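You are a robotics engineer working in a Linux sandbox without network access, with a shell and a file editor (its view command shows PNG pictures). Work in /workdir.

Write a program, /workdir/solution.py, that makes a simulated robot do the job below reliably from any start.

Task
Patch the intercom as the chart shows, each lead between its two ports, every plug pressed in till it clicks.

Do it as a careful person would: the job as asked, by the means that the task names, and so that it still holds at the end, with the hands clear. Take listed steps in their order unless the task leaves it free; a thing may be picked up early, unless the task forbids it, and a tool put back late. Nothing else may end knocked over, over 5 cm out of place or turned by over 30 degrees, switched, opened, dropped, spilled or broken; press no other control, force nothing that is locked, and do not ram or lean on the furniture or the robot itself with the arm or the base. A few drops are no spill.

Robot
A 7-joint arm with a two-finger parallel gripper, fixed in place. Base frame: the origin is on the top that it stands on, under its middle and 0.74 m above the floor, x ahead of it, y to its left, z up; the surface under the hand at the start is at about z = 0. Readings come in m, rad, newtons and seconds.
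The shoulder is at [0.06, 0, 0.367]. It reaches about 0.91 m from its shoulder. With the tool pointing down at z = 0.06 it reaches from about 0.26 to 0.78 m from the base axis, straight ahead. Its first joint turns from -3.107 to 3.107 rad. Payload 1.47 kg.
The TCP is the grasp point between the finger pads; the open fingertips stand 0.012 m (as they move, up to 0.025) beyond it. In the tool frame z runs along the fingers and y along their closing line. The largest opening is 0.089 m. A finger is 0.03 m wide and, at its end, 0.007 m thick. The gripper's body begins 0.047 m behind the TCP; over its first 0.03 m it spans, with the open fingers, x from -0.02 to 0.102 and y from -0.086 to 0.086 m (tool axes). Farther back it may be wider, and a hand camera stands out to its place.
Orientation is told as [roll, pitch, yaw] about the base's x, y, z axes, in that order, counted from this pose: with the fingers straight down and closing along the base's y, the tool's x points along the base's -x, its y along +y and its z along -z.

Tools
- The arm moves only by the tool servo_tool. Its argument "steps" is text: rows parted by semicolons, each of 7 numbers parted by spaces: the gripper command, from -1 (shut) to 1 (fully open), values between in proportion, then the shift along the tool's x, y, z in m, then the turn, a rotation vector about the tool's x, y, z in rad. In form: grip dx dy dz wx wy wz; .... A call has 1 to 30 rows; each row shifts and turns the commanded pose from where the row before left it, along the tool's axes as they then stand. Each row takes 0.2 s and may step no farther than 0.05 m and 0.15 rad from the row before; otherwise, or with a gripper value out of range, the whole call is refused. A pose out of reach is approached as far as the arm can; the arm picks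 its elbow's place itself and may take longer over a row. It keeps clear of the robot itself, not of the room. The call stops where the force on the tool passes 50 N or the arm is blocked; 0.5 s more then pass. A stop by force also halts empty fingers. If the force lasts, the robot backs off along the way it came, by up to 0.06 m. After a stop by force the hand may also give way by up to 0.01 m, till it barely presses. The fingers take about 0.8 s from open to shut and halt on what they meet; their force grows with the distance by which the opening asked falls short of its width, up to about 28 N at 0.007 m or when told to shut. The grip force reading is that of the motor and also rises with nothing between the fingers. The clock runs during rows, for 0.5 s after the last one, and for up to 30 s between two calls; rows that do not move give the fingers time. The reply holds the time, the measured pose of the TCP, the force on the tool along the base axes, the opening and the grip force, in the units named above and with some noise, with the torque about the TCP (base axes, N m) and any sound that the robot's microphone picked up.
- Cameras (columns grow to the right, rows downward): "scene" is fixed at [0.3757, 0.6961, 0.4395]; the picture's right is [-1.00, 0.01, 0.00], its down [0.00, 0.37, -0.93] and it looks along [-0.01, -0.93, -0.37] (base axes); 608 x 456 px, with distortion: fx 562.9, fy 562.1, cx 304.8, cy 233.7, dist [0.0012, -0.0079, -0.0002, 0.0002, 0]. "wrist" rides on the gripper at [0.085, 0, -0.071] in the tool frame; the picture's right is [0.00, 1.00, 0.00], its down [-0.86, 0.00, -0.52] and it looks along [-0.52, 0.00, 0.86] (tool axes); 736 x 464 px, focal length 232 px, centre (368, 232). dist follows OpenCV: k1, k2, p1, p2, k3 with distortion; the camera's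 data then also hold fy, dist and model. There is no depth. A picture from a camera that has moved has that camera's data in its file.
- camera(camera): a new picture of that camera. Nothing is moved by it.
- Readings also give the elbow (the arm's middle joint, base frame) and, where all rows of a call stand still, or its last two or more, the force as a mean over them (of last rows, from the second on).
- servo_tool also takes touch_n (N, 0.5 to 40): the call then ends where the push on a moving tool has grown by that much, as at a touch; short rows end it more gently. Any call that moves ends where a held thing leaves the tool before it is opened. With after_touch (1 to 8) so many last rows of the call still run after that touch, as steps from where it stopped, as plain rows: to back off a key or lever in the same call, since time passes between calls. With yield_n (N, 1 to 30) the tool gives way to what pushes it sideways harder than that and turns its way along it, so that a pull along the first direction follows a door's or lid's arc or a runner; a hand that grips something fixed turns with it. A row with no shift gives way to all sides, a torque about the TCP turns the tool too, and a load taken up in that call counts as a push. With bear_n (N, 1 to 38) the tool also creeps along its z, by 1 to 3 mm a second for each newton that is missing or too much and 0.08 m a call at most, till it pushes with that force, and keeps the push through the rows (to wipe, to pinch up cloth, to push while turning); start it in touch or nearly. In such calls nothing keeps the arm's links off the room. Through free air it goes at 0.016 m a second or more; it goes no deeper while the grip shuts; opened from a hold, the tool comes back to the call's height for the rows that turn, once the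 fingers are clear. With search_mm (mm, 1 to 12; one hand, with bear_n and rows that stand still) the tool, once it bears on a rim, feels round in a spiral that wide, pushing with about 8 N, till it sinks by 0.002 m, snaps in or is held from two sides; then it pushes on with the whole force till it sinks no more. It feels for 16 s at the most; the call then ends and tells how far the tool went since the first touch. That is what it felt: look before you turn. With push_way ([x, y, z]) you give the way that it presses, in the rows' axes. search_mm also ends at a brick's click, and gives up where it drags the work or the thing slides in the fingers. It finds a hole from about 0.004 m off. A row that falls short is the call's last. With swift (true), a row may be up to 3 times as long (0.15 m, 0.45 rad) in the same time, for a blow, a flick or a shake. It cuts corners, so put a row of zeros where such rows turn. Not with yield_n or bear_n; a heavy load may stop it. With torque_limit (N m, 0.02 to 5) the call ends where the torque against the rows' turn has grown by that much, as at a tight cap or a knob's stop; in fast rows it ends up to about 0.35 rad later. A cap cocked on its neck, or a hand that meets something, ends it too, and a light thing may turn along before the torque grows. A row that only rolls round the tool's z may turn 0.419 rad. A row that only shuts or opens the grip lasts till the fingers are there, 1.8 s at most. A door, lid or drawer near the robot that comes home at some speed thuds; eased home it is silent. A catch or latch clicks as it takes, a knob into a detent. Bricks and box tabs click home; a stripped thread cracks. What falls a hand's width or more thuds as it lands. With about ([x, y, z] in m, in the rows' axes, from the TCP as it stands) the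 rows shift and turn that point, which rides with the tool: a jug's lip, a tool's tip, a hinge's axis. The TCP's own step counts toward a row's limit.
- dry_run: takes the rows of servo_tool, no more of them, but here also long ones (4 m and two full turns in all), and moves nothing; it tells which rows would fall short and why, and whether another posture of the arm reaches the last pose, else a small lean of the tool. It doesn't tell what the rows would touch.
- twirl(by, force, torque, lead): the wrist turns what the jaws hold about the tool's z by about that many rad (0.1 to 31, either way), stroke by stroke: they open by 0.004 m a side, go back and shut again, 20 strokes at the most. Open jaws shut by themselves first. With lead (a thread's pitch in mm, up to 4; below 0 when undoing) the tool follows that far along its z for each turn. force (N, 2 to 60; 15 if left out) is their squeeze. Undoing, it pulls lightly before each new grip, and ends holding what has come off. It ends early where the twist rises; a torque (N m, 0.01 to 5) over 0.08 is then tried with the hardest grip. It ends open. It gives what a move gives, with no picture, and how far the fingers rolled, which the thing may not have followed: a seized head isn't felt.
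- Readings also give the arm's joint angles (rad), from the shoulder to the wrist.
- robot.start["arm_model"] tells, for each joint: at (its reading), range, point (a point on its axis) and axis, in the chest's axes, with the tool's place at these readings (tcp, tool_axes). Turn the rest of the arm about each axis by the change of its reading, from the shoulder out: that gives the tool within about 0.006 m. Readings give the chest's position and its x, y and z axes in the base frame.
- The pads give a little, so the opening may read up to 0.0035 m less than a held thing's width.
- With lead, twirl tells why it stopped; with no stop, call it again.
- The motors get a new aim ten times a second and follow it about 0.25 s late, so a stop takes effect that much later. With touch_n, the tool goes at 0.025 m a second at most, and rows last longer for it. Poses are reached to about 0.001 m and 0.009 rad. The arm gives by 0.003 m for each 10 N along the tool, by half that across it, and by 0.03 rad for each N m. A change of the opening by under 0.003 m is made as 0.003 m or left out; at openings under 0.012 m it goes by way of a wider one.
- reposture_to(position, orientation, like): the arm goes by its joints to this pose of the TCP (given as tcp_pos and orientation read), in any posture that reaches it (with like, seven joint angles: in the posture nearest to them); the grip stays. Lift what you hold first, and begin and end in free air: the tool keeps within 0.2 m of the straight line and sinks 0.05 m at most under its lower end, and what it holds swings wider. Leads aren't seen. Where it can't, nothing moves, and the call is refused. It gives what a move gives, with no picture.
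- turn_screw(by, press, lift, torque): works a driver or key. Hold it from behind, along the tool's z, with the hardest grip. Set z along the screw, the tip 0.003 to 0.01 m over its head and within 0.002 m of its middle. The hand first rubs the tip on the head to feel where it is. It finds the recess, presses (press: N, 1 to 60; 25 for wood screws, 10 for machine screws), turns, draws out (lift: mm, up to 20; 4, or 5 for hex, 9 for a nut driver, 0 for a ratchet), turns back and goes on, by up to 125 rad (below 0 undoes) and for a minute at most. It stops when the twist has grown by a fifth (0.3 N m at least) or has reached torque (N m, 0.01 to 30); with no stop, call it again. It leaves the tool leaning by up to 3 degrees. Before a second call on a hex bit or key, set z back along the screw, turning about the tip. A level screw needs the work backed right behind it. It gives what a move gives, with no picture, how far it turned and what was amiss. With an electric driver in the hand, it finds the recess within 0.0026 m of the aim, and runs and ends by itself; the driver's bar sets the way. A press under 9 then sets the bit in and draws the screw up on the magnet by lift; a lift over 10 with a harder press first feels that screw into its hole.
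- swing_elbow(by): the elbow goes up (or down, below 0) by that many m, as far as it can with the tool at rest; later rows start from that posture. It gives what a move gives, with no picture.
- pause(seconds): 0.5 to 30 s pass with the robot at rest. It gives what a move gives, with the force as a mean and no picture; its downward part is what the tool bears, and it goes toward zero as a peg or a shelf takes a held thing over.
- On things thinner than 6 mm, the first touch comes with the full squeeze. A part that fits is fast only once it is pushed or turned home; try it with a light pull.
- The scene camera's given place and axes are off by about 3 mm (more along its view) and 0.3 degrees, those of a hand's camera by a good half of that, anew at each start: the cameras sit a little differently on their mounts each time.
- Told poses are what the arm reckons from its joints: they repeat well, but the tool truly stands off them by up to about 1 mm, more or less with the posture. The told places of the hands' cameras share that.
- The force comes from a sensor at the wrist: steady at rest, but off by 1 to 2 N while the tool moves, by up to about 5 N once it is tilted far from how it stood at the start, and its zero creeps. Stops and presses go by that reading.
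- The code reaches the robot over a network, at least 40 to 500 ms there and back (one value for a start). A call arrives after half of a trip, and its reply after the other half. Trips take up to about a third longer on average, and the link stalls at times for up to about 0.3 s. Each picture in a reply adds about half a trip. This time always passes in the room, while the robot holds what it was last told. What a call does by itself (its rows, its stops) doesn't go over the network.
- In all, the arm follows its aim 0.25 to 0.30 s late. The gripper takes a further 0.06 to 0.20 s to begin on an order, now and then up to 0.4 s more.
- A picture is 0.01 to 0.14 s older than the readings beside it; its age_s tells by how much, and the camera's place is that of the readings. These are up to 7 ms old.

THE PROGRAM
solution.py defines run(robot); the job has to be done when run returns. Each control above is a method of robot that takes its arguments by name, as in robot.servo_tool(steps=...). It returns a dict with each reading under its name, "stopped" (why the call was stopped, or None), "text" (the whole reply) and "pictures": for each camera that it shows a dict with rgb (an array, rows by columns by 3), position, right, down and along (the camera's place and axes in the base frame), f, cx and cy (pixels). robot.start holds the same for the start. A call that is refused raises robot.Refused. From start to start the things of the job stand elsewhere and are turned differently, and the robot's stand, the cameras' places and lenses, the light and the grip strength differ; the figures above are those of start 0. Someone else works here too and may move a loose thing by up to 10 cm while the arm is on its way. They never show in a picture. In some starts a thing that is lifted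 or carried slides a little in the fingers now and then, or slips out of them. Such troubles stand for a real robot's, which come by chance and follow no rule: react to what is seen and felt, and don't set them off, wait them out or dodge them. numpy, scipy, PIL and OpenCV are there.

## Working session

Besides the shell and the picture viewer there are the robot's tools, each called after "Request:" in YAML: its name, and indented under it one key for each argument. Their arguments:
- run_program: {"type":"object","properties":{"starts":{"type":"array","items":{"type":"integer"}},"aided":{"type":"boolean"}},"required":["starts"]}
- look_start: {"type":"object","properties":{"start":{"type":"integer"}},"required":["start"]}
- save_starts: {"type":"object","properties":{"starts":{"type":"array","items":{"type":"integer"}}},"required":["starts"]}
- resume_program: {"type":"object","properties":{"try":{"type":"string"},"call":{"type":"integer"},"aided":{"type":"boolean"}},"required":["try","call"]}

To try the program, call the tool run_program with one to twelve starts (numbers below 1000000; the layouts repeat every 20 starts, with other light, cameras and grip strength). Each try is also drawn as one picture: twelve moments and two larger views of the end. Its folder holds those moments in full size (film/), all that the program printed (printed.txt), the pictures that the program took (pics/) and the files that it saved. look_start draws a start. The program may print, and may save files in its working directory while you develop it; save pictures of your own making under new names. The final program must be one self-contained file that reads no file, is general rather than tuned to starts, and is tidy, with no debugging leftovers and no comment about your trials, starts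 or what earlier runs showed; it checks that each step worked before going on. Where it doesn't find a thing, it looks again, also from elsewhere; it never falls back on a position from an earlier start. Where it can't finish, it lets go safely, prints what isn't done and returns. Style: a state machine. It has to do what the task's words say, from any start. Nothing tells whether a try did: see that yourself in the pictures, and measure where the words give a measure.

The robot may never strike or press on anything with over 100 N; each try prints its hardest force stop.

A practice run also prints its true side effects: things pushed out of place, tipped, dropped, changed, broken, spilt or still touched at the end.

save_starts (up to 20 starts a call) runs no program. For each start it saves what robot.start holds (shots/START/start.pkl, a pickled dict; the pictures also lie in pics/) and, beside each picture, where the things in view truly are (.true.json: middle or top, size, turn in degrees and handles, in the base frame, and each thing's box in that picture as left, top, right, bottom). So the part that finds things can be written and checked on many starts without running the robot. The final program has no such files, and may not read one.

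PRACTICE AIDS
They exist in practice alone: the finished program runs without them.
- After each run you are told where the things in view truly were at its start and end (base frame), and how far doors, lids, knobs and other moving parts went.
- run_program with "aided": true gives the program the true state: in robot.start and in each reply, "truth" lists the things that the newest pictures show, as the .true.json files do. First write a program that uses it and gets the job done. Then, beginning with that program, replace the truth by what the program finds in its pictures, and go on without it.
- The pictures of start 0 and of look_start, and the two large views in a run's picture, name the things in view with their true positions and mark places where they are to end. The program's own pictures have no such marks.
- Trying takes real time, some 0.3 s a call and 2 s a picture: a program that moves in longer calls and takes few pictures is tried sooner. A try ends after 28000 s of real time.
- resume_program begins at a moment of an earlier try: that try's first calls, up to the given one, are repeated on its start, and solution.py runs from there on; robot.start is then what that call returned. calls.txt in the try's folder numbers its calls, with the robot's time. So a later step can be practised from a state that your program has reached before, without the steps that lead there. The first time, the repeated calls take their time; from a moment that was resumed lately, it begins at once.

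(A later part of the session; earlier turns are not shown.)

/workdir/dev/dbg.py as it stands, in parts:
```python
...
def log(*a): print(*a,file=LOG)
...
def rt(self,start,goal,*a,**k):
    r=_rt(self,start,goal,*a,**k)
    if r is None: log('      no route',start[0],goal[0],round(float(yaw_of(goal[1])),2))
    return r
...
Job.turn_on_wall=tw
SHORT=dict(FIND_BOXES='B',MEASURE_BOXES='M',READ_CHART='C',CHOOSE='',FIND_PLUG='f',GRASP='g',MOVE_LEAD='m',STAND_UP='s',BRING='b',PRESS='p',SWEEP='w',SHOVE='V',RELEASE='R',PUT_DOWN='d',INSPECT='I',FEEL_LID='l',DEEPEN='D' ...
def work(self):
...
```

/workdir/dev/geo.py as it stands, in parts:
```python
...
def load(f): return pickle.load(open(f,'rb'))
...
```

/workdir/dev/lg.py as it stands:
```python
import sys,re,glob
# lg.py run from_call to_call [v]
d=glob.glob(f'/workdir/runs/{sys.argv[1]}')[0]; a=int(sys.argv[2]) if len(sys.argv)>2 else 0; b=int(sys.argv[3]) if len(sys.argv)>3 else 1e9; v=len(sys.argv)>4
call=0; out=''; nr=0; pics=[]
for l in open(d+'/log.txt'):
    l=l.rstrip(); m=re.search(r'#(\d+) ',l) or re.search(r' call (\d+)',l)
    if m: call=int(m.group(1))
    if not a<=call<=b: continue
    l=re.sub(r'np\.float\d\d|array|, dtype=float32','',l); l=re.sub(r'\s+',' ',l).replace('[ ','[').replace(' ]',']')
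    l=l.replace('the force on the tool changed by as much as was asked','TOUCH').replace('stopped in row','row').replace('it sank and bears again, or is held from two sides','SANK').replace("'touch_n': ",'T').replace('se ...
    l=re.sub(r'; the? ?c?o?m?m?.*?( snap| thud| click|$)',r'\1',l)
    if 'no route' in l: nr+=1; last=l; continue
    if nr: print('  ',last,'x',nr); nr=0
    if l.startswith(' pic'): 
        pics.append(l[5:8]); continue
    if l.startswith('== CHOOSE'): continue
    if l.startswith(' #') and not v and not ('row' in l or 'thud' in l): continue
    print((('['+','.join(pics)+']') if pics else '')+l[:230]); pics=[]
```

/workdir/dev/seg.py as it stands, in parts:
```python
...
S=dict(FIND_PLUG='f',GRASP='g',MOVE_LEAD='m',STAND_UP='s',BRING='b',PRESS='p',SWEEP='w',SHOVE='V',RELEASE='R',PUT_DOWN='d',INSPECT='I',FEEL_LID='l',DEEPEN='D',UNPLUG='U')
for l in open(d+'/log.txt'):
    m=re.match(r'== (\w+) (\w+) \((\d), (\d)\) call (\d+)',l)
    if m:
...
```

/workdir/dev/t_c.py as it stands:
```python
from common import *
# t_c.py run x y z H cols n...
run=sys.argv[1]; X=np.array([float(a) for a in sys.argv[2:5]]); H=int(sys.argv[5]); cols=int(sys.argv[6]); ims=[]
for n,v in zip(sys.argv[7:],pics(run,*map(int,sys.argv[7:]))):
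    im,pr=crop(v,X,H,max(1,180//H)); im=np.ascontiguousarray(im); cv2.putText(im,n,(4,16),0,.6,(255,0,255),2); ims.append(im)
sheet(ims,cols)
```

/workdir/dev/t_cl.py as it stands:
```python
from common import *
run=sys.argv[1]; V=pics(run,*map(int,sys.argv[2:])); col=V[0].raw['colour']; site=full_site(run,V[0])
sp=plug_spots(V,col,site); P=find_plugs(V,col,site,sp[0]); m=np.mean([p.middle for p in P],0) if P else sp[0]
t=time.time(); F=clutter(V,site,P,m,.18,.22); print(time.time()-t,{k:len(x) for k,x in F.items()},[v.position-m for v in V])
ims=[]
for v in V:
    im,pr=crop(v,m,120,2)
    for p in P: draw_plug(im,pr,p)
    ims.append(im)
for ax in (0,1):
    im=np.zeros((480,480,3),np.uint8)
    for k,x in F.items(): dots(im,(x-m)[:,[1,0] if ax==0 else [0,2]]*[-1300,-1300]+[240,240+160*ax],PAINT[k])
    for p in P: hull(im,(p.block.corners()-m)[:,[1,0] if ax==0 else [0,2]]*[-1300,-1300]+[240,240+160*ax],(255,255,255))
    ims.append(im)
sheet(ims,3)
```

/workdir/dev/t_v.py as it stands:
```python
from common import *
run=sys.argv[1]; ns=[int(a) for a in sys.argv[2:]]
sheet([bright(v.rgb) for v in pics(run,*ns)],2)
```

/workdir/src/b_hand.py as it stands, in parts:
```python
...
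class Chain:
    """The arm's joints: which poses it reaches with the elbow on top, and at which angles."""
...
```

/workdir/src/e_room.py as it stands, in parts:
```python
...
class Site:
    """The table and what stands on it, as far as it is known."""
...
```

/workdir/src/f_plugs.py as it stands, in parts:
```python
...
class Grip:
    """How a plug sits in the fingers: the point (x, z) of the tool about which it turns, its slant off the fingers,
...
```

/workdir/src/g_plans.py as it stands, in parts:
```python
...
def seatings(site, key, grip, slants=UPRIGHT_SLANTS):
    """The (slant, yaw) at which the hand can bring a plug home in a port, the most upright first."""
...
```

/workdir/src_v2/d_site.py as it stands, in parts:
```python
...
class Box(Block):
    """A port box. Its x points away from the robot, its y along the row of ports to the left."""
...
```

```bash
cd /workdir; cat > dev/why.py <<'E'
import sys,re,glob
# why.py RUNPREFIX : one line for each attempt that did not end in R
for d in sorted(glob.glob(f'/workdir/runs/{sys.argv[1]}*')):
    print(d[-11:]); A=[]; 
    for l in open(d+'/log.txt'):
        m=re.match(r'== (\w+) (\w+) \((\d), (\d)\) call (\d+)',l)
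        if m and m[1] in('FIND_PLUG','UNPLUG'): A.append([f'{m[2][0].upper()}{m[3]}@{m[5]}',[]])
        if A: A[-1][1].append(l.rstrip())
    for name,L in A:
        T='\n'.join(L)
        if '== RELEASE' in T and 'pop' not in T: continue
        o=[]
        for l in L:
            l=re.sub(r'\s+',' ',l).replace('[ ','[').replace(' ]',']')
            if m:=re.match(r'== (\w+)',l): 
                if m[1] not in('FIND_PLUG','CHOOSE'): o.append(m[1][:4])
            elif m:=re.match(r' plug (\[.*?\]) nose (\[.*?\]) x.up (\S+) err \[.*?\] (\d+)deg',l): o.append(f'{m[1]}n{m[2]}r{m[3]}'+(f'ERR{m[4]}' if int(m[4])>12 else ''))
            elif 'no plug' in l: o.append('noplug')
            elif m:=re.match(r' (grasps|shifting) (\d+) \[\(?([\d.]*)',l): o.append(f'{m[1][0]}{m[2]}/{m[3][:3]}')
            elif 'REFUSED' in l: o.append('REF')
            elif 'no route' in l: o.append('nr')
            elif 'shift None' in l: o.append('gone')
            elif m:=re.match(r" #(\d+) .*?(\{'touch_n': 5\})? ?\[.*F (\[.*?\]) w (\S+) .*(stopped|left)",l):
                if m[2] or 'repost' in l or 'left' in l: o.append(f'#{m[1]}'+('left' if 'left' in l else 'T'))
            if ' pop' in l: o.append('POP')
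        s=' '.join(o); s=re.sub(r'( nr)+',' nr',s); s=re.sub(r'( REF)+',' REF',s); s=re.sub(r'(noplug )+','noplug ',s)
        print(' ',name,s.replace('0.','.')[:260])
E
python3 dev/why.py 021
```

```text
/021_start1
  B0@19 [.151 .107 .007]n[-.79 -.61 .]r.0 [.177 .074 .007]n[-.79 -.61 .]r.0 g0/ g0/ s61/.9 s73/.4 GRAS MOVE
  B1@93 [.311 .056 .018]n[.8 -.06 -.6]r.03 g9/.1 GRAS PUT_ REF
  B1@122 [.388 .01 .012]n[.45 -.86 -.24]r.96ERR61 g13/.2 GRAS #140left PUT_
  B1@143 [.334 .097 .014]n[.92 .21 -.34]r-.48 g0/ s60/.8 GRAS #153T MOVE
  B1@165 [.163 .372 .01]n[.08 1. .]r.77 g2/1.9 s123/.0 GRAS MOVE
  B1@186 UNPL GRAS MOVE POP INSP
  R0@371 [.361 .533 .011]n[-.84 .52 -.14]r.99ERR88 g13/.8 GRAS MOVE
  R0@395 [.25 .531 .01]n[-.91 .41 .01]r.88 g11/1.0 GRAS DEEP #409T #411T PUT_
  Y1@563 [.462 .418 .017]n[.34 .78 -.52]r.05 g12/.0 GRAS STAN STAN BRIN FEEL SWEE PRES FEEL #625left PUT_
  Y1@628 [.369 .239 .062]n[.72 .69 -.01]r-.04 g0/ s74/.3 GRAS MOVE
  Y1@650 [.366 .502 .007]n[-.67 .74 .11]r.01 g6/.1 GRAS STAN PUT_
  Y1@676 [.302 .519 .007]n[-.98 .22 .]r.0 g14/.0 GRAS #687T
  Y1@689 UNPL GRAS MOVE POP INSP
  O1@784 [.179 .387 .008]n[-.05 1. -.01]r1.0 g0/ s66/.0 GRAS #796T
  O1@798 [.179 .388 .008]n[-.05 1. .]r1.0 g0/ s67/.0 GRAS nr MOVE REF
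  O1@818 [.198 .366 .007]n[-.03 1. .]r.0 g0/ s0/
  O1@826 [.197 .367 .008]n[-.03 1. -.03]r1.0 g0/ s2/3.8 GRAS
  O1@841 UNPL GRAS MOVE POP INSP gone
  G0@867 noplug [.249 .202 .044]n[-.11 .04 -.99]r-.09 g21/1.3 GRAS gone
  G0@886 noplug [.252 .201 .043]n[-.01 . -1.]r.0 g21/1.9 s11/1.2 GRAS PUT_ #902T POP INSP
  G0@915 noplug [.249 .201 .049]n[.02 .02 -1.]r.01 g27/1.0 GRAS PUT_ #932T
  G0@936 UNPL GRAS MOVE POP #946T INSP
  G1@960 [.403 .144 .063]n[.02 -1. -.06]r.06ERR83 [.345 .181 .062]n[-.96 .26 -.03]r.04 g10/.6 g0/ GRAS
  G0@1030 [.381 .073 .008]n[.92 -.38 -.1]r.11 g0/ s76/1.0 GRAS MOVE
  G0@1053 
021_start17
  B1@73 [.296 -.097 .007]n[.57 -.82 .]r.0 g0/ s64/.0 GRAS MOVE
  B1@93 [.296 -.097 .007]n[.55 -.84 .]r.0 g0/ s55/.0 GRAS nr REF MOVE
  B1@117 [.361 -.162 .007]n[.64 -.77 .]r.0 g7/.1 GRAS REF PUT_
  G1@255 [.266 -.14 .007]n[.72 -.7 .]r.0 g0/ s80/.0 GRAS MOVE
  G1@278 [.353 .27 .012]n[.97 .22 -.12]r.68 g0/ s65/.6 GRAS MOVE
  R1@441 REF REF [.265 .195 .018]n[.64 .64 -.43]r.45ERR30 g0/ s0/
  R1@451 [.265 .195 .017]n[.63 .64 -.44]r.72ERR29 g0/ s0/
  R1@459 [.262 .193 .021]n[-.71 -.44 .54]r.71ERR75 g0/ s0/
  R1@466 UNPL GRAS MOVE POP REF INSP
  O1@558 [.213 .297 .009]n[.63 .78 -.01]r1.0ERR89 g0/ s57/.0 GRAS MOVE
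  O1@580 [.322 .325 .011]n[-.5 -.87 .02]r.14ERR16 g15/.8 GRAS STAN PUT_ nr
  R0@658 [.277 .315 .009]n[-.99 .1 -.04]r-.27 [.271 .255 .014]n[.09 .94 -.33]r-.35 g7/1.8 g0/ s75/.5 s69/.4 GRAS #672T
  R0@674 [.271 .255 .014]n[.09 .94 -.33]r-.34 [.278 .315 .009]n[-1. .09 -.03]r-.28 g0/ g7/1.8 s43/.4 s96/.3 GRAS #686T
  R0@690 [.278 .313 .009]n[-1. .07 -.02]r-.37 [.266 .252 .013]n[.03 .94 -.33]r-.32 g3/2.1 g0/ s86/.4 s67/.3 GRAS MOVE
  R1@788 [.318 .274 .008]n[.98 .17 -.02]r1.0ERR63 g0/ s55/1.0 GRAS #798T MOVE
  R1@808 [.258 .305 .01]n[1. -.06 -.02]r.9 g9/.9 GRAS DEEP #823T #825T PUT_ nr
  R1@829 [.258 .303 .01]n[1. -.07 .]r.95 g10/.6 GRAS REF PUT_ nr REF
  Y0@928 [.295 .27 .007]n[-.69 -.72 .]r.0 [.316 .256 .007]n[.99 .13 .]r.0ERR22 g16/.2 g0/ GRAS #940T
  Y0@942 [.295 .27 .007]n[-.69 -.72 .]r.0 [.312 .253 .007]n[-.86 -.5 .]r.0 g16/.2 g0/ GRAS #954T
  Y0@956 [.295 .27 .007]n[-.69 -.72 .]r.0 [.315 .255 .007]n[.99 .14 .]r.0ERR22 g16/.0 g0/ s78/.1 s124/1.1 GRAS #968T
  Y0@970 [.295 .27 .007]n[-.7 -.72 .]r.0 [.311 .253 .007]n[-.86 -.51 .]r.0 g16/.2 g0/ s88/.2 s82/.9 GRAS #981T
  Y0@985 [.303 .264 .012]n[-.85 .49 -.2]r.81ERR76 g0/ s86/1.0 GRAS #996T
  Y0@1000 [.31 .256 .009]n[.95 -.29 -.11]r.11ERR48 g0/ s80/1.0 GRAS #1010T MOVE
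  Y0@1020 [.211 .323 .009]n[-.96 -.27 -.06]r1.0ERR89 g16/.2 GRAS STAN STAN BRIN FEEL SWEE FEEL
/021_start4
  Y1@78 [.158 .017 .007]n[-.85 .52 .]r.0 g0/ s13/1.2 GRAS MOVE
  Y1@102 [.1 -.3 .007]n[-.86 -.51 .]r.0 g7/.1 GRAS nr REF PUT_ REF
  Y1@125 [.164 -.354 .008]n[-.45 -.89 -.08]r-.05 g11/.0 GRAS REF PUT_ REF
  Y1@147 nr [.112 -.316 .009]n[-.85 -.51 -.13]r.08 g12/.0 GRAS nr REF PUT_ REF
  Y1@172 UNPL GRAS MOVE POP INSP
  R0@257 [.388 .082 .008]n[-.52 .85 -.03]r1.0ERR91 g14/.2 GRAS STAN STAN BRIN FEEL FEEL #300left FEEL PUT_
  R0@304 [.324 -.111 .017]n[.51 .74 -.44]r.87ERR50 g0/ s68/1.3 GRAS MOVE
  O1@443 [.297 -.031 .016]n[.66 .66 -.37]r.9ERR52 g5/.5 GRAS nr PUT_ nr
  O1@468 [.292 -.029 .014]n[.8 .49 -.34]r.38 g5/1.6 s63/.0 GRAS nr MOVE
  O1@491 [.339 -.032 .009]n[.95 .32 .01]r1.0ERR90 g0/ s18/.3 GRAS MOVE
  O1@516 [.334 -.039 .01]n[.97 .24 -.]r1.0ERR90 g0/ s21/.3 GRAS MOVE
  O1@537 [.334 -.039 .01]n[.97 .24 -.01]r1.0ERR91 g0/ s26/.3 GRAS MOVE
  O1@558 UNPL GRAS MOVE POP REF INSP
  B1@665 [.32 -.417 .009]n[.5 -.87 -.]r.4 g4/1.2 GRAS DEEP #679T #681T PUT_ nr
  B1@685 [.319 -.418 .01]n[.49 -.87 -.03]r.95 g8/.4 GRAS #700left PUT_
  Y0@969 noplug [.454 -.178 .017]n[-.28 .94 -.18]r.8ERR21 g0/ s85/1.4 GRAS MOVE
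  Y0@996 [.335 -.36 .01]n[.2 .98 .03]r.54 g12/.7 GRAS DEEP #1011T #1013T PUT_ #1016T
/021_start9
  O1@174 [.304 .207 .011]n[.4 .91 -.12]r-.61 g0/ s69/.1 GRAS MOVE
  B1@327 [.29 -.278 .009]n[-.87 -.5 -.05]r.99ERR24 g0/ s62/.0 GRAS MOVE
  R0@459 [.25 .192 .007]n[-.95 -.31 .]r.0 [.257 .179 .01]n[-.97 -.16 -.21]r.13ERR14 g16/.0 g16/.0 GRAS #470T
  R0@472 [.256 .183 .007]n[.66 -.75 .]r.0ERR50 g13/1.6 GRAS #483T
  R0@485 [.266 .196 .015]n[-.41 -.49 .77]r.62ERR56 g0/ s57/.0 GRAS gone
  Y1@556 [.211 .05 .023]n[.65 .24 -.72]r.45ERR19 g0/ s0/
  Y1@564 [.21 .049 .023]n[.64 .22 -.73]r.43ERR18 g0/ s0/
  Y1@571 [.21 .049 .023]n[.66 .21 -.72]r.44ERR18 g0/ s0/
  Y1@578 UNPL GRAS MOVE POP INSP gone gone
  G0@605 noplug noplug
  G0@646 noplug noplug
  G0@691 noplug [.2 -.149 .043]n[-.01 -. -1.]r-.0 g11/1.0 GRAS MOVE #715T
  G0@719 noplug [.2 -.148 .045]n[.04 -.05 -1.]r.05 g8/2.2 s24/1.0 GRAS POP PUT_ INSP gone
  B0@754 noplug [.2 -.196 .043]n[-.02 -.07 -1.]r.07 g16/.7 GRAS POP STAN STAN BRIN FEEL SWEE PRES RELE INSP
  O1@824 [.338 -.2 .069]n[.07 -.1 -.99]r.1 g22/1.1 GRAS POP STAN STAN BRIN FEEL SWEE FEEL SWEE FEEL SWEE PRES RELE INSP
  G0@898 UNPL GRAS MOVE POP INSP
  G1@997 [.149 -.097 .038]n[-.84 -.38 -.39]r.92ERR62 g0/ s2/3.2 GRAS MOVE #1014T
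  G1@1019 [.155 -.103 .039]n[-.88 -.46 -.13]r.99ERR62 g0/ s0/
```

```bash
cd /workdir; cat dev/common.py | head -70; python3 dev/lg.py 021_start4 285 304 v | cut -c1-190; python3 dev/lg.py 021_start1 605 628 v | cut -c1-190
```

```text
import sys,pickle,time,glob,os
exec(''.join(open(f).read() for f in sorted(glob.glob('/workdir/src/[a-y]_*.py'))))
np.set_printoptions(precision=3,suppress=True,linewidth=200)
def loadv(f):
    p=pickle.load(open(f,'rb')); r=p['read']
    v=View(p,np.array(r['tcp_pos']),Rotation.from_euler('xyz',r['orientation']).as_matrix()@TOOL_AT_ZERO,r['gripper_width']); v.truth=p['truth']; return v
S12=(0,1,2,3,4,5,8,9,10,13,17,19)
PAINT={'red':(255,0,0),'orange':(255,128,0),'yellow':(255,255,0),'green':(0,255,0),'blue':(0,80,255)}
def paint(v): return np.clip(sum(v.colour[k][...,None]*np.array(c) for k,c in PAINT.items())+0.2*v.grey[...,None],0,255).astype(np.uint8)
def bright(im): return cv2.convertScaleAbs(im,alpha=min(2.2,235/np.percentile(im,97)))
def sheet(ims,cols,f='/workdir/dev/v.png'):
    H=max(i.shape[0] for i in ims);W=max(i.shape[1] for i in ims); o=np.zeros((-(-len(ims)//cols)*H,cols*W,3),np.uint8)
    for i,im in enumerate(ims): o[i//cols*H:i//cols*H+im.shape[0],i%cols*W:i%cols*W+im.shape[1]]=im
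    cv2.imwrite(f,o[...,::-1])
def loadfull(f):
    p=pickle.load(open(f,'rb')); v=loadv(f); v.remount(p['mount'])
    if p['white'] is not None: v.sort_colours(p['white'])
    v.raw=p; return v
def true_plugs(truth,col):
    out=[]
    for t in truth or []:
        if t['name']==col+' plug':
            y=np.radians(t['yaw']-90); ti=np.radians(t['tilt']); n=np.sin(ti)*heading(y)-np.cos(ti)*UP
            out.append((np.array(t['centre'])+0.0105*n,n))
    return out
def crop(v,X,H=40,S=5,img=None):
    c=v.project(X)[0]; M=np.array([[S,0,-(c[0]-H)*S],[0,S,-(c[1]-H)*S]])
    im=cv2.warpAffine(v.rgb if img is None else img,M,(2*H*S,2*H*S),flags=cv2.INTER_CUBIC)
    return (bright(im) if img is None else im),lambda P:((v.project(P)[0]-c+H)*S)
def hull(im,uv,col): cv2.polylines(im,[cv2.convexHull((uv*16).astype(np.int32))],True,col,1,cv2.LINE_AA,4)
def site_of(v):
    s=Site(None); s.boxes=[Box(p,n) for p,n in zip(v.raw['boxes'],('room','exchange'))]; s.chart=v.raw['chart']; s.seated=v.raw.get('seated',{}); return s
def draw_plug(im,pr,p,col=(255,255,255)):
    hull(im,pr(p.origin+grid((-.008,.008),(-.007,.007),(-.025,0))@p.axes.T),col); hull(im,pr(p.origin+grid((-.00585,.00585),(-.004,.004),(.014,0))@p.axes.T),(0,255,255))
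def pics(run,*ns): return [loadfull(glob.glob(f'/workdir/runs/{run}/{n:03d}_*.pkl')[0]) for n in ns]
def full_site(run,v):
    s=site_of(v); n=int(run.split('start')[1])%20; s.chain=Chain(pickle.load(open(f'/workdir/shots/{n}/start.pkl','rb'))); return s
def dots(im,uv,col):
    for u in uv: cv2.circle(im,tuple(np.round(u).astype(int).tolist()),1,col,-1)
 #285 t684 n3 [0.355 -0.052 0.083] F [-0.3 2.3 1.1] w 0.0141 J 0.1 -0.0 1.4
 wall [0.355 -0.064 0.045] grip [-10.4 16.9] 0.67 goal 0.04
 #286 t686 n2 [0.354 -0.054 0.085] F [0.6 7.9 -1.] w 0.0141 J 0.1 -0.0 1.4
 #287 t687 n2 [0.354 -0.057 0.087] F [-0.9 9.5 3.4] w 0.0141 J 0.1 -0.0 1.4
 #288 t689 n4 [0.354 -0.065 0.092] F [-0.5 6.3 -0.6] w 0.0141 J 0.1 0.0 1.3
 #289 t690 n2 [0.354 -0.069 0.094] F [-0.6 6.1 -0.5] w 0.0141 J 0.1 0.0 1.3
 #290 t691 n1 [0.354 -0.071 0.094] F [-0.5 6.4 0.7] w 0.0141 J 0.1 0.0 1.3
 turned 0.06
 #291 t693 n5 [0.354 -0.062 0.114] F [-0.3 -1. 0.8] w 0.0141 J 0.1 0.0 1.4
== STAND_UP red (0, 2) call 291 t 693 real 927
== BRING red (0, 2) call 291 t 693 real 927
 #292 t704 n10 {T5} [0.25 -0.213 0.171] F [0. -1.2 0.7] w 0.0141 J -0.3 -0.1 0.8
 #293 t708 n2 {T5} [0.25 -0.213 0.111] F [-0.3 -0.4 0.7] w 0.0141 J -0.3 0.0 0.7
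== FEEL_LID red (0, 2) call 293 t 708 real 958
 #294 t709 n2 [0.25 -0.213 0.111] F [-0.1 -0.7 0.5] w 0.0141 J -0.3 0.0 0.7
[049] #296 t712 n8 {T4} [0.233 -0.213 0.093] F [-0.1 -0.5 0.8] w 0.0141 J -0.3 0.1 0.6
 #297 t714 n13 {T3} [0.233 -0.213 0.083] F [-0.5 -1. 1.8] w 0.0141 J -0.3 0.2 0.5 row 7: TOUCH
== FEEL_LID red (0, 2) call 297 t 714 real 970
 #298 t716 n5 [0.25 -0.214 0.113] F [-0.6 -1. 0.8] w 0.0141 J -0.3 0.1 0.7
[050] #300 t719 n8 {T4} [0.25 -0.23 0.109] F [-0.4 -0.5 0.7] w 0.0 J -0.4 0.1 0.6 row 5: the held thing left the tool
== FEEL_LID red (0, 2) call 300 t 719 real 979
 #301 t721 n6 [0.25 -0.213 0.139] F [-0.2 -0.9 0.8] w 0.0 J -0.3 -0.0 0.7
== PUT_DOWN red (0, 2) call 301 t 721 real 981
 #302 t722 n1 [0.25 -0.213 0.139] F [-0.1 -1. 0.9] w 0.0218 J -0.3 -0.0 0.7
 #303 t726 n2 {T5} [0.249 -0.213 0.199] F [-0.4 -0.9 1.] w 0.0218 J -0.3 -0.1 0.8
 #304 t727 n1 [0.249 -0.213 0.199] F [-0.3 -0.9 0.9] w 0.03 J -0.3 -0.1 0.8
== FIND_PLUG red (0, 2) call 304 t 727 real 985
 #605 t1389 n13 {T3} [0.357 0.251 0.103] F [0.5 0.4 1.5] w 0.016 J 0.1 -0.2 -2.3 row 8: TOUCH
== SWEEP yellow (1, 2) call 605 t 1389 real 2366
 #606 t1391 n2 [0.357 0.251 0.102] F [0.3 1. 1.2] w 0.016 J 0.1 -0.2 -2.3
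 #607 t1392 n4 {T4} [0.373 0.251 0.102] F [0.3 1.2 0.7] w 0.016 J 0.1 -0.2 -2.3
== PRESS yellow (1, 2) call 607 t 1392 real 2374
 #608 t1394 n3 [0.373 0.251 0.102] F [0.6 1.4 0.7] w 0.016 J 0.1 -0.2 -2.3
 #609 t1395 n9 {T7} [0.373 0.251 0.102] F [0.5 0.9 0.9] w 0.016 J 0.1 -0.2 -2.3 row 3: TOUCH
 #610 t1412 n3 {'bear_n': 12, 'search_mm': 4} [0.374 0.25 0.096] F [-6.5 -4.3 12.1] w 0.016 J 0.1 -0.2 -2.3
 #611 t1414 n3 [0.374 0.25 0.096] F [-2.5 -1.2 8.7] w 0.016 J 0.1 -0.2 -2.3
 #612 t1416 n3 [0.374 0.25 0.096] F [0.5 1.1 6.2] w 0.016 J 0.1 -0.2 -2.3
 #613 t1417 n3 [0.374 0.25 0.096] F [-0.1 0.4 8.9] w 0.016 J 0.1 -0.2 -2.3
 #614 t1418 n3 [0.374 0.25 0.096] F [-3.3 0.3 13.8] w 0.016 J 0.1 -0.2 -2.3
 #615 t1420 n3 [0.373 0.25 0.096] F [0.4 0.9 11.4] w 0.016 J 0.1 -0.2 -2.3
 #616 t1421 n3 [0.373 0.25 0.096] F [0.4 0.4 15.4] w 0.016 J 0.1 -0.2 -2.3
 #617 t1423 n3 [0.373 0.25 0.096] F [-1.8 1.3 18.] w 0.016 J 0.1 -0.2 -2.3
 #618 t1424 n3 [0.373 0.25 0.096] F [-0.7 -0.6 21.5] w 0.016 J 0.1 -0.2 -2.3
 #619 t1426 n3 [0.373 0.249 0.096] F [0.1 -0.5 23.2] w 0.016 J 0.1 -0.2 -2.3
 #620 t1427 n3 [0.373 0.249 0.096] F [-0.3 1.1 24.9] w 0.016 J 0.1 -0.2 -2.3
 #621 t1429 n3 [0.373 0.249 0.096] F [-0.8 0.8 29.2] w 0.016 J 0.1 -0.2 -2.3
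 #622 t1430 n3 [0.373 0.249 0.096] F [-1.9 0.2 31.4] w 0.016 J 0.1 -0.2 -2.3
 #623 t1432 n3 [0.372 0.249 0.095] F [-0.7 1.2 33.9] w 0.016 J 0.1 -0.3 -2.2
 #624 t1433 n3 [0.372 0.249 0.095] F [-0.8 -0.5 36.7] w 0.016 J 0.1 -0.3 -2.2
== FEEL_LID yellow (1, 2) call 624 t 1433 real 2483
 #625 t1435 n8 [0.372 0.25 0.129] F [0.2 1.2 0.8] w 0.0 J 0.2 -0.2 -2.3 row 8: the held thing left the tool
== PUT_DOWN yellow (1, 2) call 625 t 1435 real 2490
 #626 t1437 n1 [0.372 0.25 0.129] F [0.3 1.1 0.9] w 0.0221 J 0.2 -0.2 -2.3
 #627 t1440 n2 {T5} [0.372 0.25 0.189] F [0.5 1. 0.9] w 0.0221 J 0.2 -0.1 -2.4
 #628 t1441 n1 [0.372 0.25 0.189] F [0. 1.1 1.1] w 0.0299 J 0.2 -0.1 -2.4
== FIND_PLUG yellow (1, 2) call 628 t 1441 real 2495
```

```bash
cd /workdir; python3 dev/t_cl.py 021_start17 63 64 65
```

```text
4.589758396148682 {'red': 266, 'orange': 10, 'yellow': 264, 'green': 29, 'blue': 0} [array([-0.013,  0.128,  0.225]), array([ 0.068, -0.039,  0.249]), array([-0.185, -0.034,  0.224])]
```

View /workdir/dev/v.png

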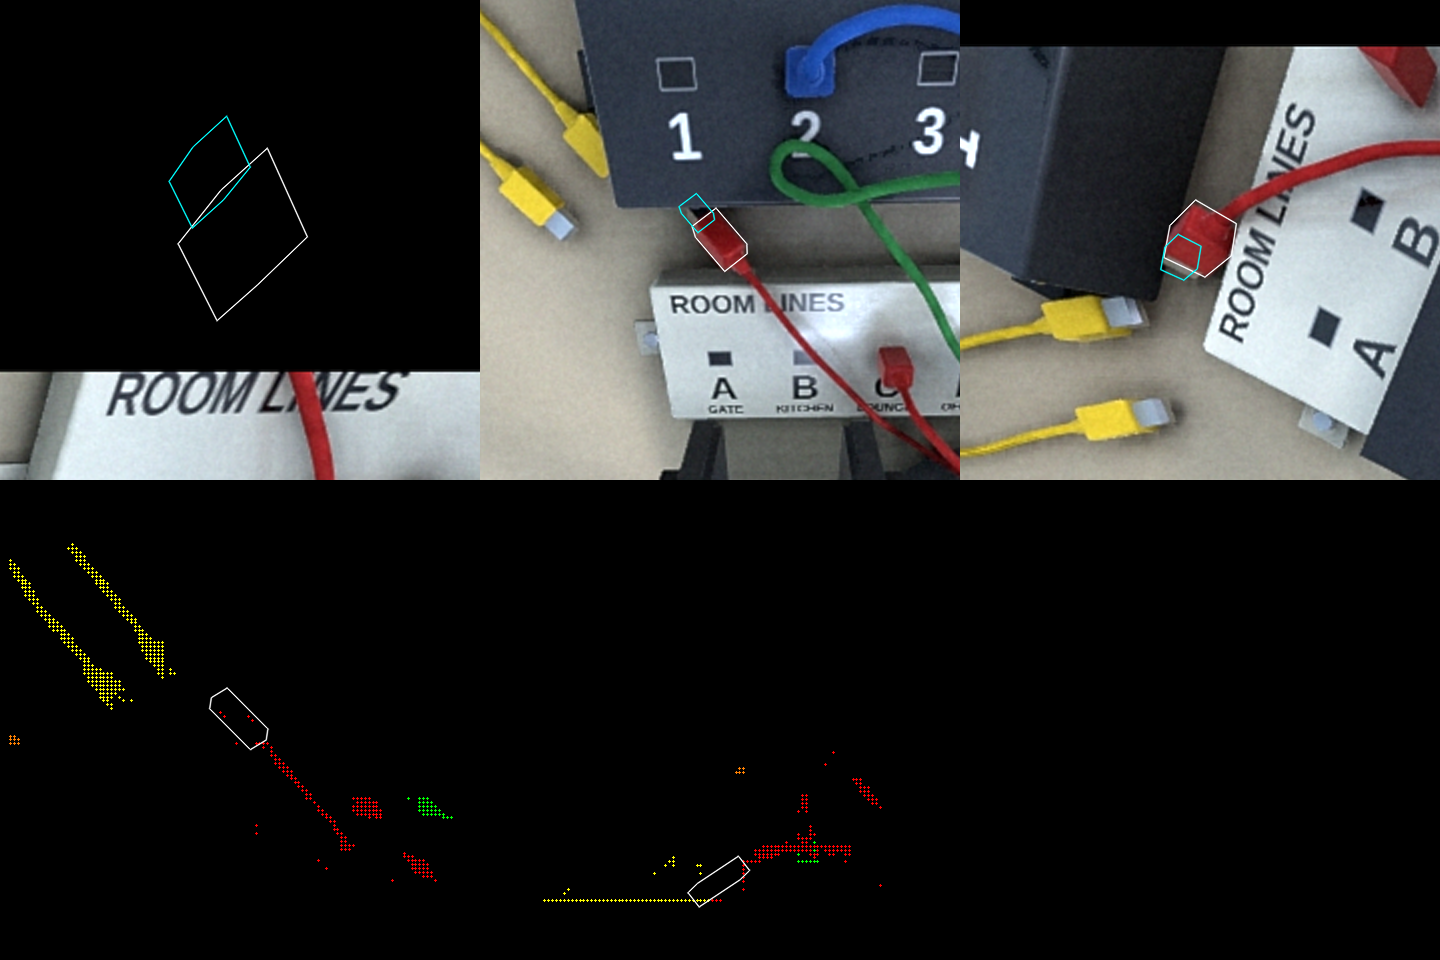

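```bash
cd /workdir; cp -r src src_v3; cat dev/t_se3.py; python3 -c "
import pickle;d=pickle.load(open('dev/layouts.pkl','rb'));print(type(d), d[0] if not isinstance(d,dict) else list(d.items())[0])"; cat dev/t_lay.py
```

```text
from common import *
L=pickle.load(open('layouts.pkl','rb'))
for s,(boxes,chart,_) in L.items():
    site=Site(Chain(pickle.load(open(f'../shots/{s}/start.pkl','rb')))); site.boxes=[Box(p,n) for p,n in zip(boxes,('room','exchange'))]; site.chart=chart
    out=[]
    for key in itertools.product((0,1),range(5)):
        r=''
        for full in (0,1):
            site.seated={k:None for k in itertools.product((0,1),range(5)) if k!=key and full}
            for wide in (True,False):
                o=seatings(site,key,Grip(GRIP_PIVOT,0,wide)); r+=f'{UPRIGHT_SLANTS.index(o[0][0])}' if o else '-'
            r+='/'
        out.append(r[:-1])
    print(s,' '.join(out[:5]),' | ',' '.join(out[5:]))
<class 'dict'> (0, ([array([ 0.20955018, -0.14031516, -0.78547759]), array([ 0.30853727, -0.23931797, -0.78547759])], array([ 0.43012628, -0.23385426, -0.77362423]), [{'name': 'red patch lead', 'centre': [0.39, 0.085, 0.003], 'corners': [[0.311, 0.138, 0.007], [0.296, 0.099, 0.007], [0.453, 0.041, 0.002], [0.463, 0.073, 0.002]], 'top_z': 0.007}, {'name': 'red plug', 'centre': [0.29, 0.147, 0.007], 'size': [0.016, 0.014, 0.049], 'yaw': -111.0, 'tilt': 90, 'foot_top_z': [0.0, 0.014]}, {'name': 'red plug', 'centre': [0.275, 0.107, 0.007], 'size': [0.016, 0.014, 0.049], 'yaw': -111.0, 'tilt': 90, 'foot_top_z': [0.0, 0.014]}, {'name': 'blue patch lead', 'centre': [0.176, -0.455, 0.004], 'corners': [[0.097, -0.405, 0.008], [0.216, -0.52, 0.002], [0.241, -0.501, 0.002], [0.128, -0.372, 0.007]], 'top_z': 0.009}, {'name': 'blue plug', 'centre': [0.113, -0.355, 0.007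], 'size': [0.016, 0.014, 0.049], 'yaw': -136.0, 'tilt': 90, 'foot_top_z': [0.0, 0.014]}, {'name': 'blue plug', 'centre': [0.082, -0.387, 0.007], 'size': [0.016, 0.014, 0.049], 'yaw': -140.0, 'tilt': 88, 'foot_top_z': [0.0, 0.015]}, {'name': 'yellow patch lead', 'centre': [0.501, -0.109, 0.003], 'corners': [[0.445, -0.077, 0.007], [0.46, -0.173, 0.003], [0.566, -0.085, 0.002], [0.542, -0.049, 0.003]], 'top_z': 0.007}, {'name': 'yellow plug', 'centre': [0.466, -0.034, 0.007], 'size': [0.016, 0.014, 0.049], 'yaw': -144.0, 'tilt': 90, 'foot_top_z': [0.0, 0.014]}, {'name': 'yellow plug', 'centre': [0.432, -0.059, 0.007], 'size': [0.016, 0.014, 0.049], 'yaw': -144.0, 'tilt': 90, 'foot_top_z': [0.0, 0.014]}, {'name': 'green patch lead', 'centre': [0.067, -0.379, 0.003], 'corners': [[0.017, -0.299, 0.007], [-0.013, -0.328, 0.007], [0.112, -0.442, 0.002], [0.134, -0.419, 0.002]], 'top_z': 0.007}, {'name': 'green plug', 'centre': [0.001, -0.283, 0.007], 'size': [0.016, 0.014, 0.049], 'yaw': -135.0, 'tilt': 90, 'foot_top_z': [0.0, 0.014]}, {'name': 'orange patch lead', 'centre': [0.583, -0.032, 0.003], 'corners': [[0.521, 0.045, 0.007], [0.61, -0.105, 0.002], [0.635, -0.093, 0.002], [0.562, 0.056, 0.007]], 'top_z': 0.007}, {'name': 'orange plug', 'centre': [0.556, 0.077, 0.007], 'size': [0.016, 0.014, 0.049], 'yaw': -165.0, 'tilt': 90, 'foot_top_z': [0.0, 0.014]}, {'name': 'orange plug', 'centre': [0.515, 0.066, 0.007], 'size': [0.016, 0.014, 0.049], 'yaw': -165.0, 'tilt': 90, 'foot_top_z': [0.0, 0.014]}, {'name': 'patch chart', 'centre': [0.5, -0.3, 0.133], 'size': [0.42, 0.193, 0.265], 'yaw': -135.0, 'tilt': 0, 'foot_top_z': [0.0, 0.265]}]))
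from common import *
C=pickle.load(open('sites.pkl','rb')); ims=[]; L={}
for s in range(20):
    fs=glob.glob(f'../runs/011_start{s}/o?.pkl')+glob.glob(f'../runs/01[34]_start{s}/00[0-3]_o.pkl')
    T={}
    for f in sorted(fs):
        p=pickle.load(open(f,'rb'))
        for t in p['truth'] or []: T[(t['name'],tuple(np.round(t['centre'],2)))]=t
    if s in C: boxes,chart=C[s][0],C[s][2]
    else:
        p=pickle.load(open(sorted(glob.glob(f'../runs/01[34]_start{s}/0*.pkl'))[-1],'rb')); boxes,chart=p['boxes'],p['chart']
    if not len(boxes): continue
    site=Site(None); site.boxes=[Box(p,n) for p,n in zip(boxes,('room','exchange'))]; site.chart=chart
    L[s]=(boxes,chart,list(T.values()))
    m=site.between_boxes(); A=site.boxes[0].axes
    im=np.full((250,380,3),40,np.uint8); pr=lambda P:((P-m)@A)[:,[1,0]]*[-290,-290]+[190,125]
    for b in site.boxes+site.chart_blocks()[:1]+STAND: hull(im,pr(b.corners()),(200,200,200))
    for t in T.values():
        c=PAINT.get(t['name'].split()[0])
        if c and 'corners' in t: hull(im,pr(np.array(t['corners'])),c)
        elif c: cv2.circle(im,tuple(pr(np.array([t['centre']]))[0].astype(int).tolist()),3,c,-1)
    for col,ports in dict(red=(2,0),orange=(1,4),yellow=(0,2),green=(3,3),blue=(4,1)).items():
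        for b,k in enumerate(ports): cv2.circle(im,tuple(pr(site.boxes[b].ports[k][None])[0].astype(int).tolist()),3,PAINT[col],-1)
    cv2.circle(im,tuple(pr(np.array([[.06,0,0]]))[0].astype(int).tolist()),5,(255,255,255),1)
    cv2.circle(im,tuple(pr(np.array([[.06,0,0]]))[0].astype(int).tolist()),int(290*.68),(90,90,90),1)
    cv2.putText(im,str(s),(3,20),0,.7,(255,0,255),2); ims.append(im)
pickle.dump(L,open('layouts.pkl','wb'))
sheet(ims,4)
```

```bash
cd /workdir/dev; cat > t_se4.py <<'E'
from common import *
L=pickle.load(open('layouts.pkl','rb'))
SL=np.round(np.arange(-0.7,0.41,0.07),2); SL=SL[np.argsort(np.abs(SL),kind='stable')]
for s,(boxes,chart,_) in L.items():
    site=Site(Chain(pickle.load(open(f'../shots/{s}/start.pkl','rb')))); site.boxes=[Box(p,n) for p,n in zip(boxes,('room','exchange'))]; site.chart=chart
    out=[]
    for key in itertools.product((0,1),range(5)):
        r=[]
        site.seated={k:None for k in itertools.product((0,1),range(5)) if k!=key}
        for wide in (True,False):
          for x in (-.011,.005):
            o=seatings(site,key,Grip((x,.017),0,wide),SL); r.append(f'{round(o[0][0]/.07)}' if o else 'X')
        out.append(','.join(r) if set(r)!={'0'} else '.')
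    print(s,np.round(boxes[0],2),' '.join(out[:5]),' | ',' '.join(out[5:]))
E
python3 t_se4.py; python3 t_lay.py
```

```text
0 [ 0.21 -0.14 -0.79] -1,-1,-1,-1 1,2,2,-2 1,2,4,-5 1,2,2,-3 1,-1,-1,-1  |  . . . . .
1 [ 0.25  0.26 -0.01] . . . -1,-1,-1,-1 -1,-1,-1,-1  |  . . . . .
2 [ 0.28 -0.07 -0.79] . -1,-1,-1,-1 -1,-1,-1,-1 1,1,1,-2 1,2,4,-4  |  . . . . .
3 [ 0.25 -0.15  0.02] 2,2,3,-4 1,-1,1,-1 -1,-1,-1,-1 -1,-1,-1,-1 .  |  . . . . .
4 [ 0.25 -0.2  -0.01] 1,1,1,-2 -1,-1,-1,-1 -1,-1,-1,-1 . .  |  . . . . .
5 [0.25 0.15 0.01] . -1,-1,-1,-1 -1,-1,-1,-1 1,1,1,-1 2,2,3,-4  |  . . . . .
6 [0.25 0.3  0.  ] . . . . -1,-1,-1,-1  |  . . . . .
7 [ 0.25 -0.25  0.01] -1,-1,-1,-1 -1,-1,-1,-1 . . .  |  . . . . .
8 [ 0.43 -0.07  0.77] . . . . .  |  . . . . .
9 [ 0.2 -0.1 -0. ] X,5,X,X X,5,X,X 3,4,4,-4 1,-2,1,-2 -1,-1,-1,-1  |  . . . . .
10 [ 0.25 -0.05  0.  ] 2,2,4,-4 2,2,X,X 2,2,4,-4 1,1,1,-2 -1,-1,-1,-1  |  . . . . .
11 [ 0.25 -0.2   0.  ] 1,1,1,-1 -1,-1,-1,-1 -1,-1,-1,-1 . .  |  . . . . .
13 [ 0.15 -0.3   0.  ] 1,-1,1,1 -1,-1,-1,-1 . . .  |  . . . . .
17 [0.2  0.1  0.01] -1,-1,-1,1 1,-2,1,-2 3,4,-5,-4 X,5,X,X X,5,X,X  |  . . . . .
18 [ 0.25 -0.15  0.01] 2,2,4,-4 1,1,1,-2 -1,-1,-1,-1 -1,-1,-1,-1 .  |  . . . . .
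19 [ 0.43 -0.07  0.77] . . . . .  |  . . . . .
```

View /workdir/dev/v.png

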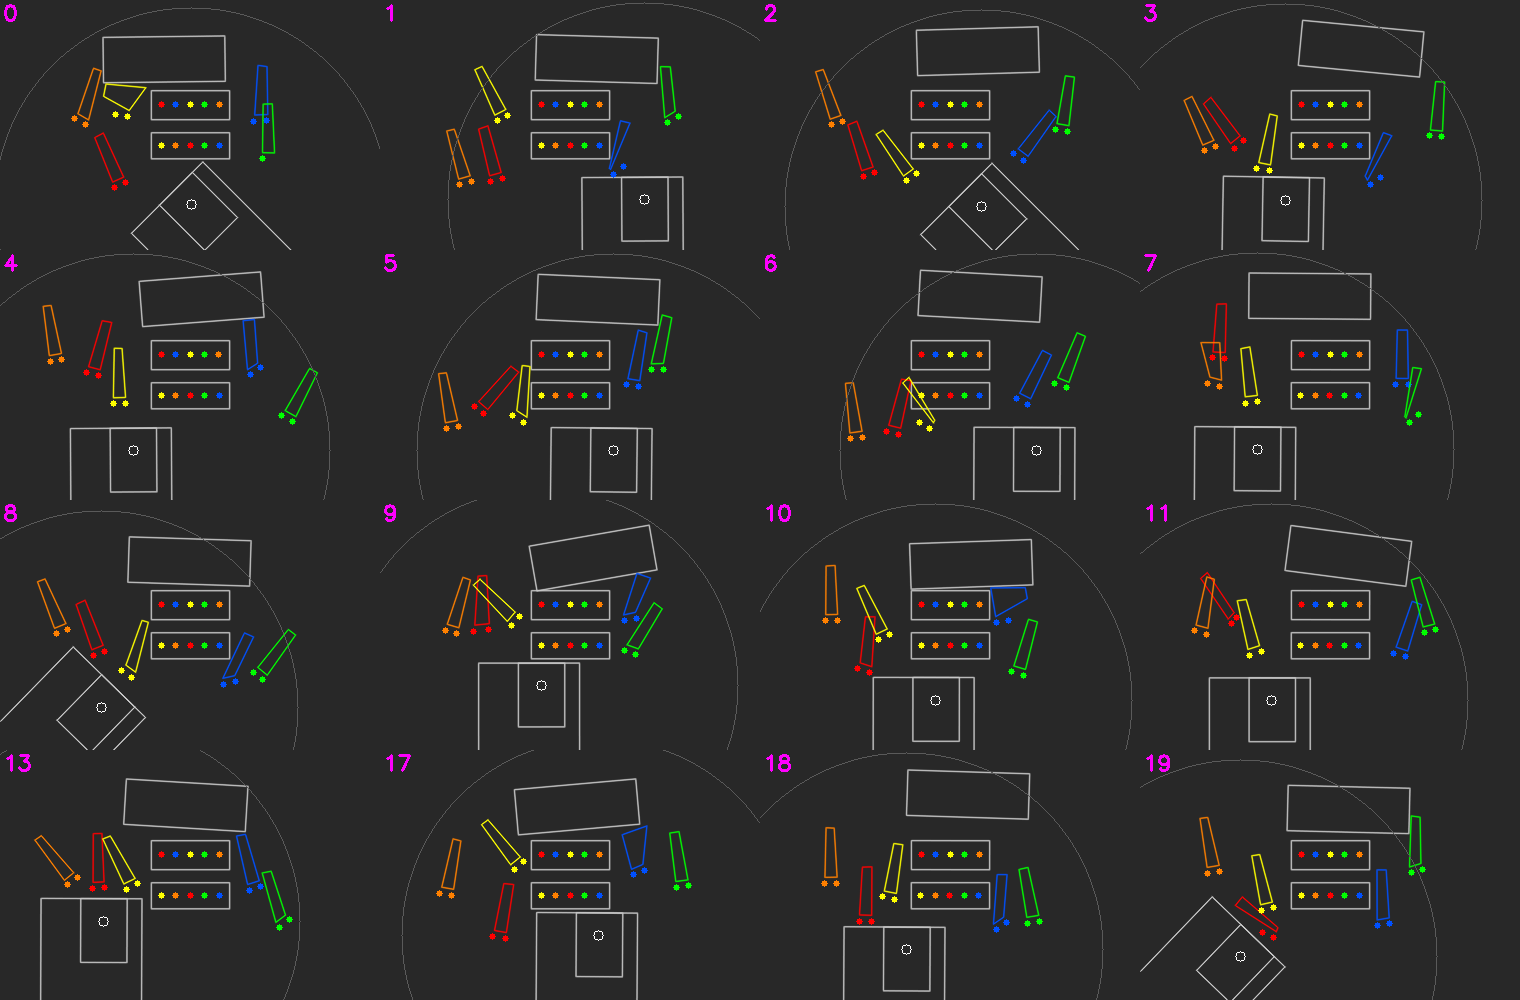

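```bash
cd /workdir; python3 dev/lg.py 021_start9 590 606 | cut -c1-160; python3 dev/lg.py 021_start1 850 867 | cut -c1-160; python3 dev/t_c.py 021_start9 0.26 -0.12 0.06 150 2 91 92 93 94
```

```text
== INSPECT yellow (1, 2) call 594 t 1186 real 2492
[091,092,093,094] shift None
 shift [-2.]
 shift [1.]
 shift [-2.3]
 shift None
 shift [-3.1]
 shift [0.2]
== FIND_PLUG green (0, 3) call 605 t 1201 real 2510
== INSPECT orange (1, 4) call 857 t 2021 real 3441
[127,128,129,130] shift [-3.]
 shift None
 shift [-2.3]
 shift [0.8]
== FIND_PLUG green (0, 3) call 867 t 2036 real 3456
```

View /workdir/dev/v.png

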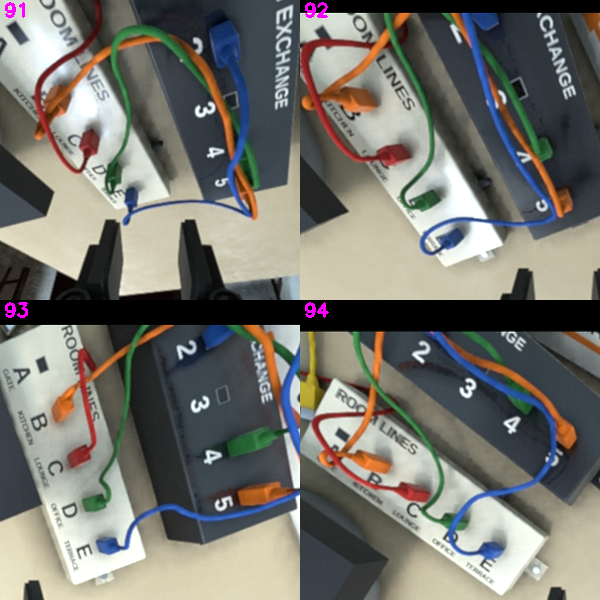

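```bash
cd /workdir; python3 dev/lg.py 021_start4 500 537 v | cut -c1-130 | grep -v repost; python3 dev/t_v.py 021_start4 76 77 78 80
```

```text
[077] plug [0.339 -0.032 0.009] nose [0.95 0.32 0.01] x.up 1.0 err [6.2 13.1 1.2] 90deg [4.1 5.2 3.7] [2.8 4.4 2.7]
 grasps 0 []
 shifting 18 [(0.35, True), (0.4, True)]
== GRASP orange (1, 4) call 501 t 1210 real 1927
 #504 t1220 n6 [0.333 -0.015 0.094] F [-1.1 -1. 0.9] w 0.0281 J 0.1 -1.2 0.8
[078] shift [0. 0.]
 #506 t1225 n17 {T5} [0.337 -0.025 0.031] F [-0.6 -0.3 0.7] w 0.0281 J 0.1 -1.7 1.3
 #507 t1226 n1 [0.336 -0.024 0.032] F [-0.8 0.2 3.8] w 0.0155 J 0.1 -1.7 1.3
== MOVE_LEAD orange (1, 4) call 507 t 1226 real 1940
 #508 t1228 n3 {T5} [0.336 -0.025 0.046] F [-0.6 -0.8 0.8] w 0.0144 J 0.0 -1.6 1.2
 #509 t1233 n4 {T5} [0.337 -0.025 0.151] F [-0.6 -0.8 0.2] w 0.0144 J 0.0 -0.7 0.3
 #511 t1245 n14 {T5} [0.43 0.065 0.076] F [-1. -0.7 0.1] w 0.0144 J 0.1 -0.1 -0.6
 #512 t1247 n1 {T5} [0.429 0.065 0.045] F [-0.9 -1. 0.4] w 0.0144 J 0.0 -0.1 -0.6
 #513 t1248 n3 {T3} [0.43 0.065 0.033] F [-0.7 -0.6 0.5] w 0.0144 J 0.0 -0.2 -0.6
 #514 t1250 n1 [0.43 0.064 0.034] F [-0.8 -0.9 0.7] w 0.0226 J 0.0 -0.2 -0.6
 #515 t1254 n2 {T5} [0.429 0.064 0.093] F [-0.7 -0.8 0.7] w 0.0226 J 0.1 -0.1 -0.6
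 #516 t1255 n1 [0.429 0.064 0.093] F [-0.8 -0.9 0.5] w 0.0303 J 0.1 -0.1 -0.6
== FIND_PLUG orange (1, 4) call 516 t 1255 real 1994
[081] plug [0.334 -0.039 0.01] nose [0.97 0.24 -0.] x.up 1.0 err [12.2 -7.3 1.9] 90deg [5.5 4.6 4.1] [4.3 3.9 2.8]
 grasps 0 []
 shifting 21 [(0.35, True), (0.39, True)]
== GRASP orange (1, 4) call 523 t 1263 real 2009
 #525 t1273 n6 [0.33 -0.022 0.094] F [-0.8 -0.5 0.7] w 0.0303 J 0.1 -1.1 0.8
[082] shift [-0.3 -0.]
 #527 t1278 n17 {T5} [0.332 -0.032 0.031] F [-0.8 -0.9 0.7] w 0.0303 J 0.0 -1.7 1.3
 #528 t1279 n1 [0.332 -0.031 0.032] F [-1.2 0.1 3.5] w 0.0155 J 0.0 -1.7 1.3
== MOVE_LEAD orange (1, 4) call 528 t 1279 real 2024
 #529 t1281 n3 {T5} [0.331 -0.032 0.046] F [-0.9 -0.7 0.5] w 0.0144 J 0.0 -1.6 1.2
 #530 t1286 n4 {T5} [0.332 -0.032 0.161] F [-0.6 -0.7 0.6] w 0.0144 J 0.0 -0.6 0.3
 #532 t1300 n14 {T5} [0.429 0.066 0.074] F [-0.7 -1.3 0.6] w 0.0144 J 0.1 -0.1 -0.7
 #533 t1302 n1 {T5} [0.428 0.065 0.044] F [-1.2 -0.6 0.4] w 0.0144 J 0.1 -0.1 -0.6
 #534 t1305 n3 {T3} [0.429 0.065 0.032] F [-0.8 -0.7 0.9] w 0.0144 J 0.0 -0.1 -0.6
 #535 t1306 n1 [0.428 0.066 0.032] F [-0.5 -0.7 1.] w 0.0218 J 0.0 -0.1 -0.6
 #536 t1310 n2 {T5} [0.428 0.065 0.092] F [-0.9 -0.7 0.6] w 0.0218 J 0.1 -0.0 -0.7
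 #537 t1311 n1 [0.428 0.066 0.092] F [-0.8 -0.9 0.6] w 0.03 J 0.1 -0.0 -0.7
== FIND_PLUG orange (1, 4) call 537 t 1311 real 2086
```

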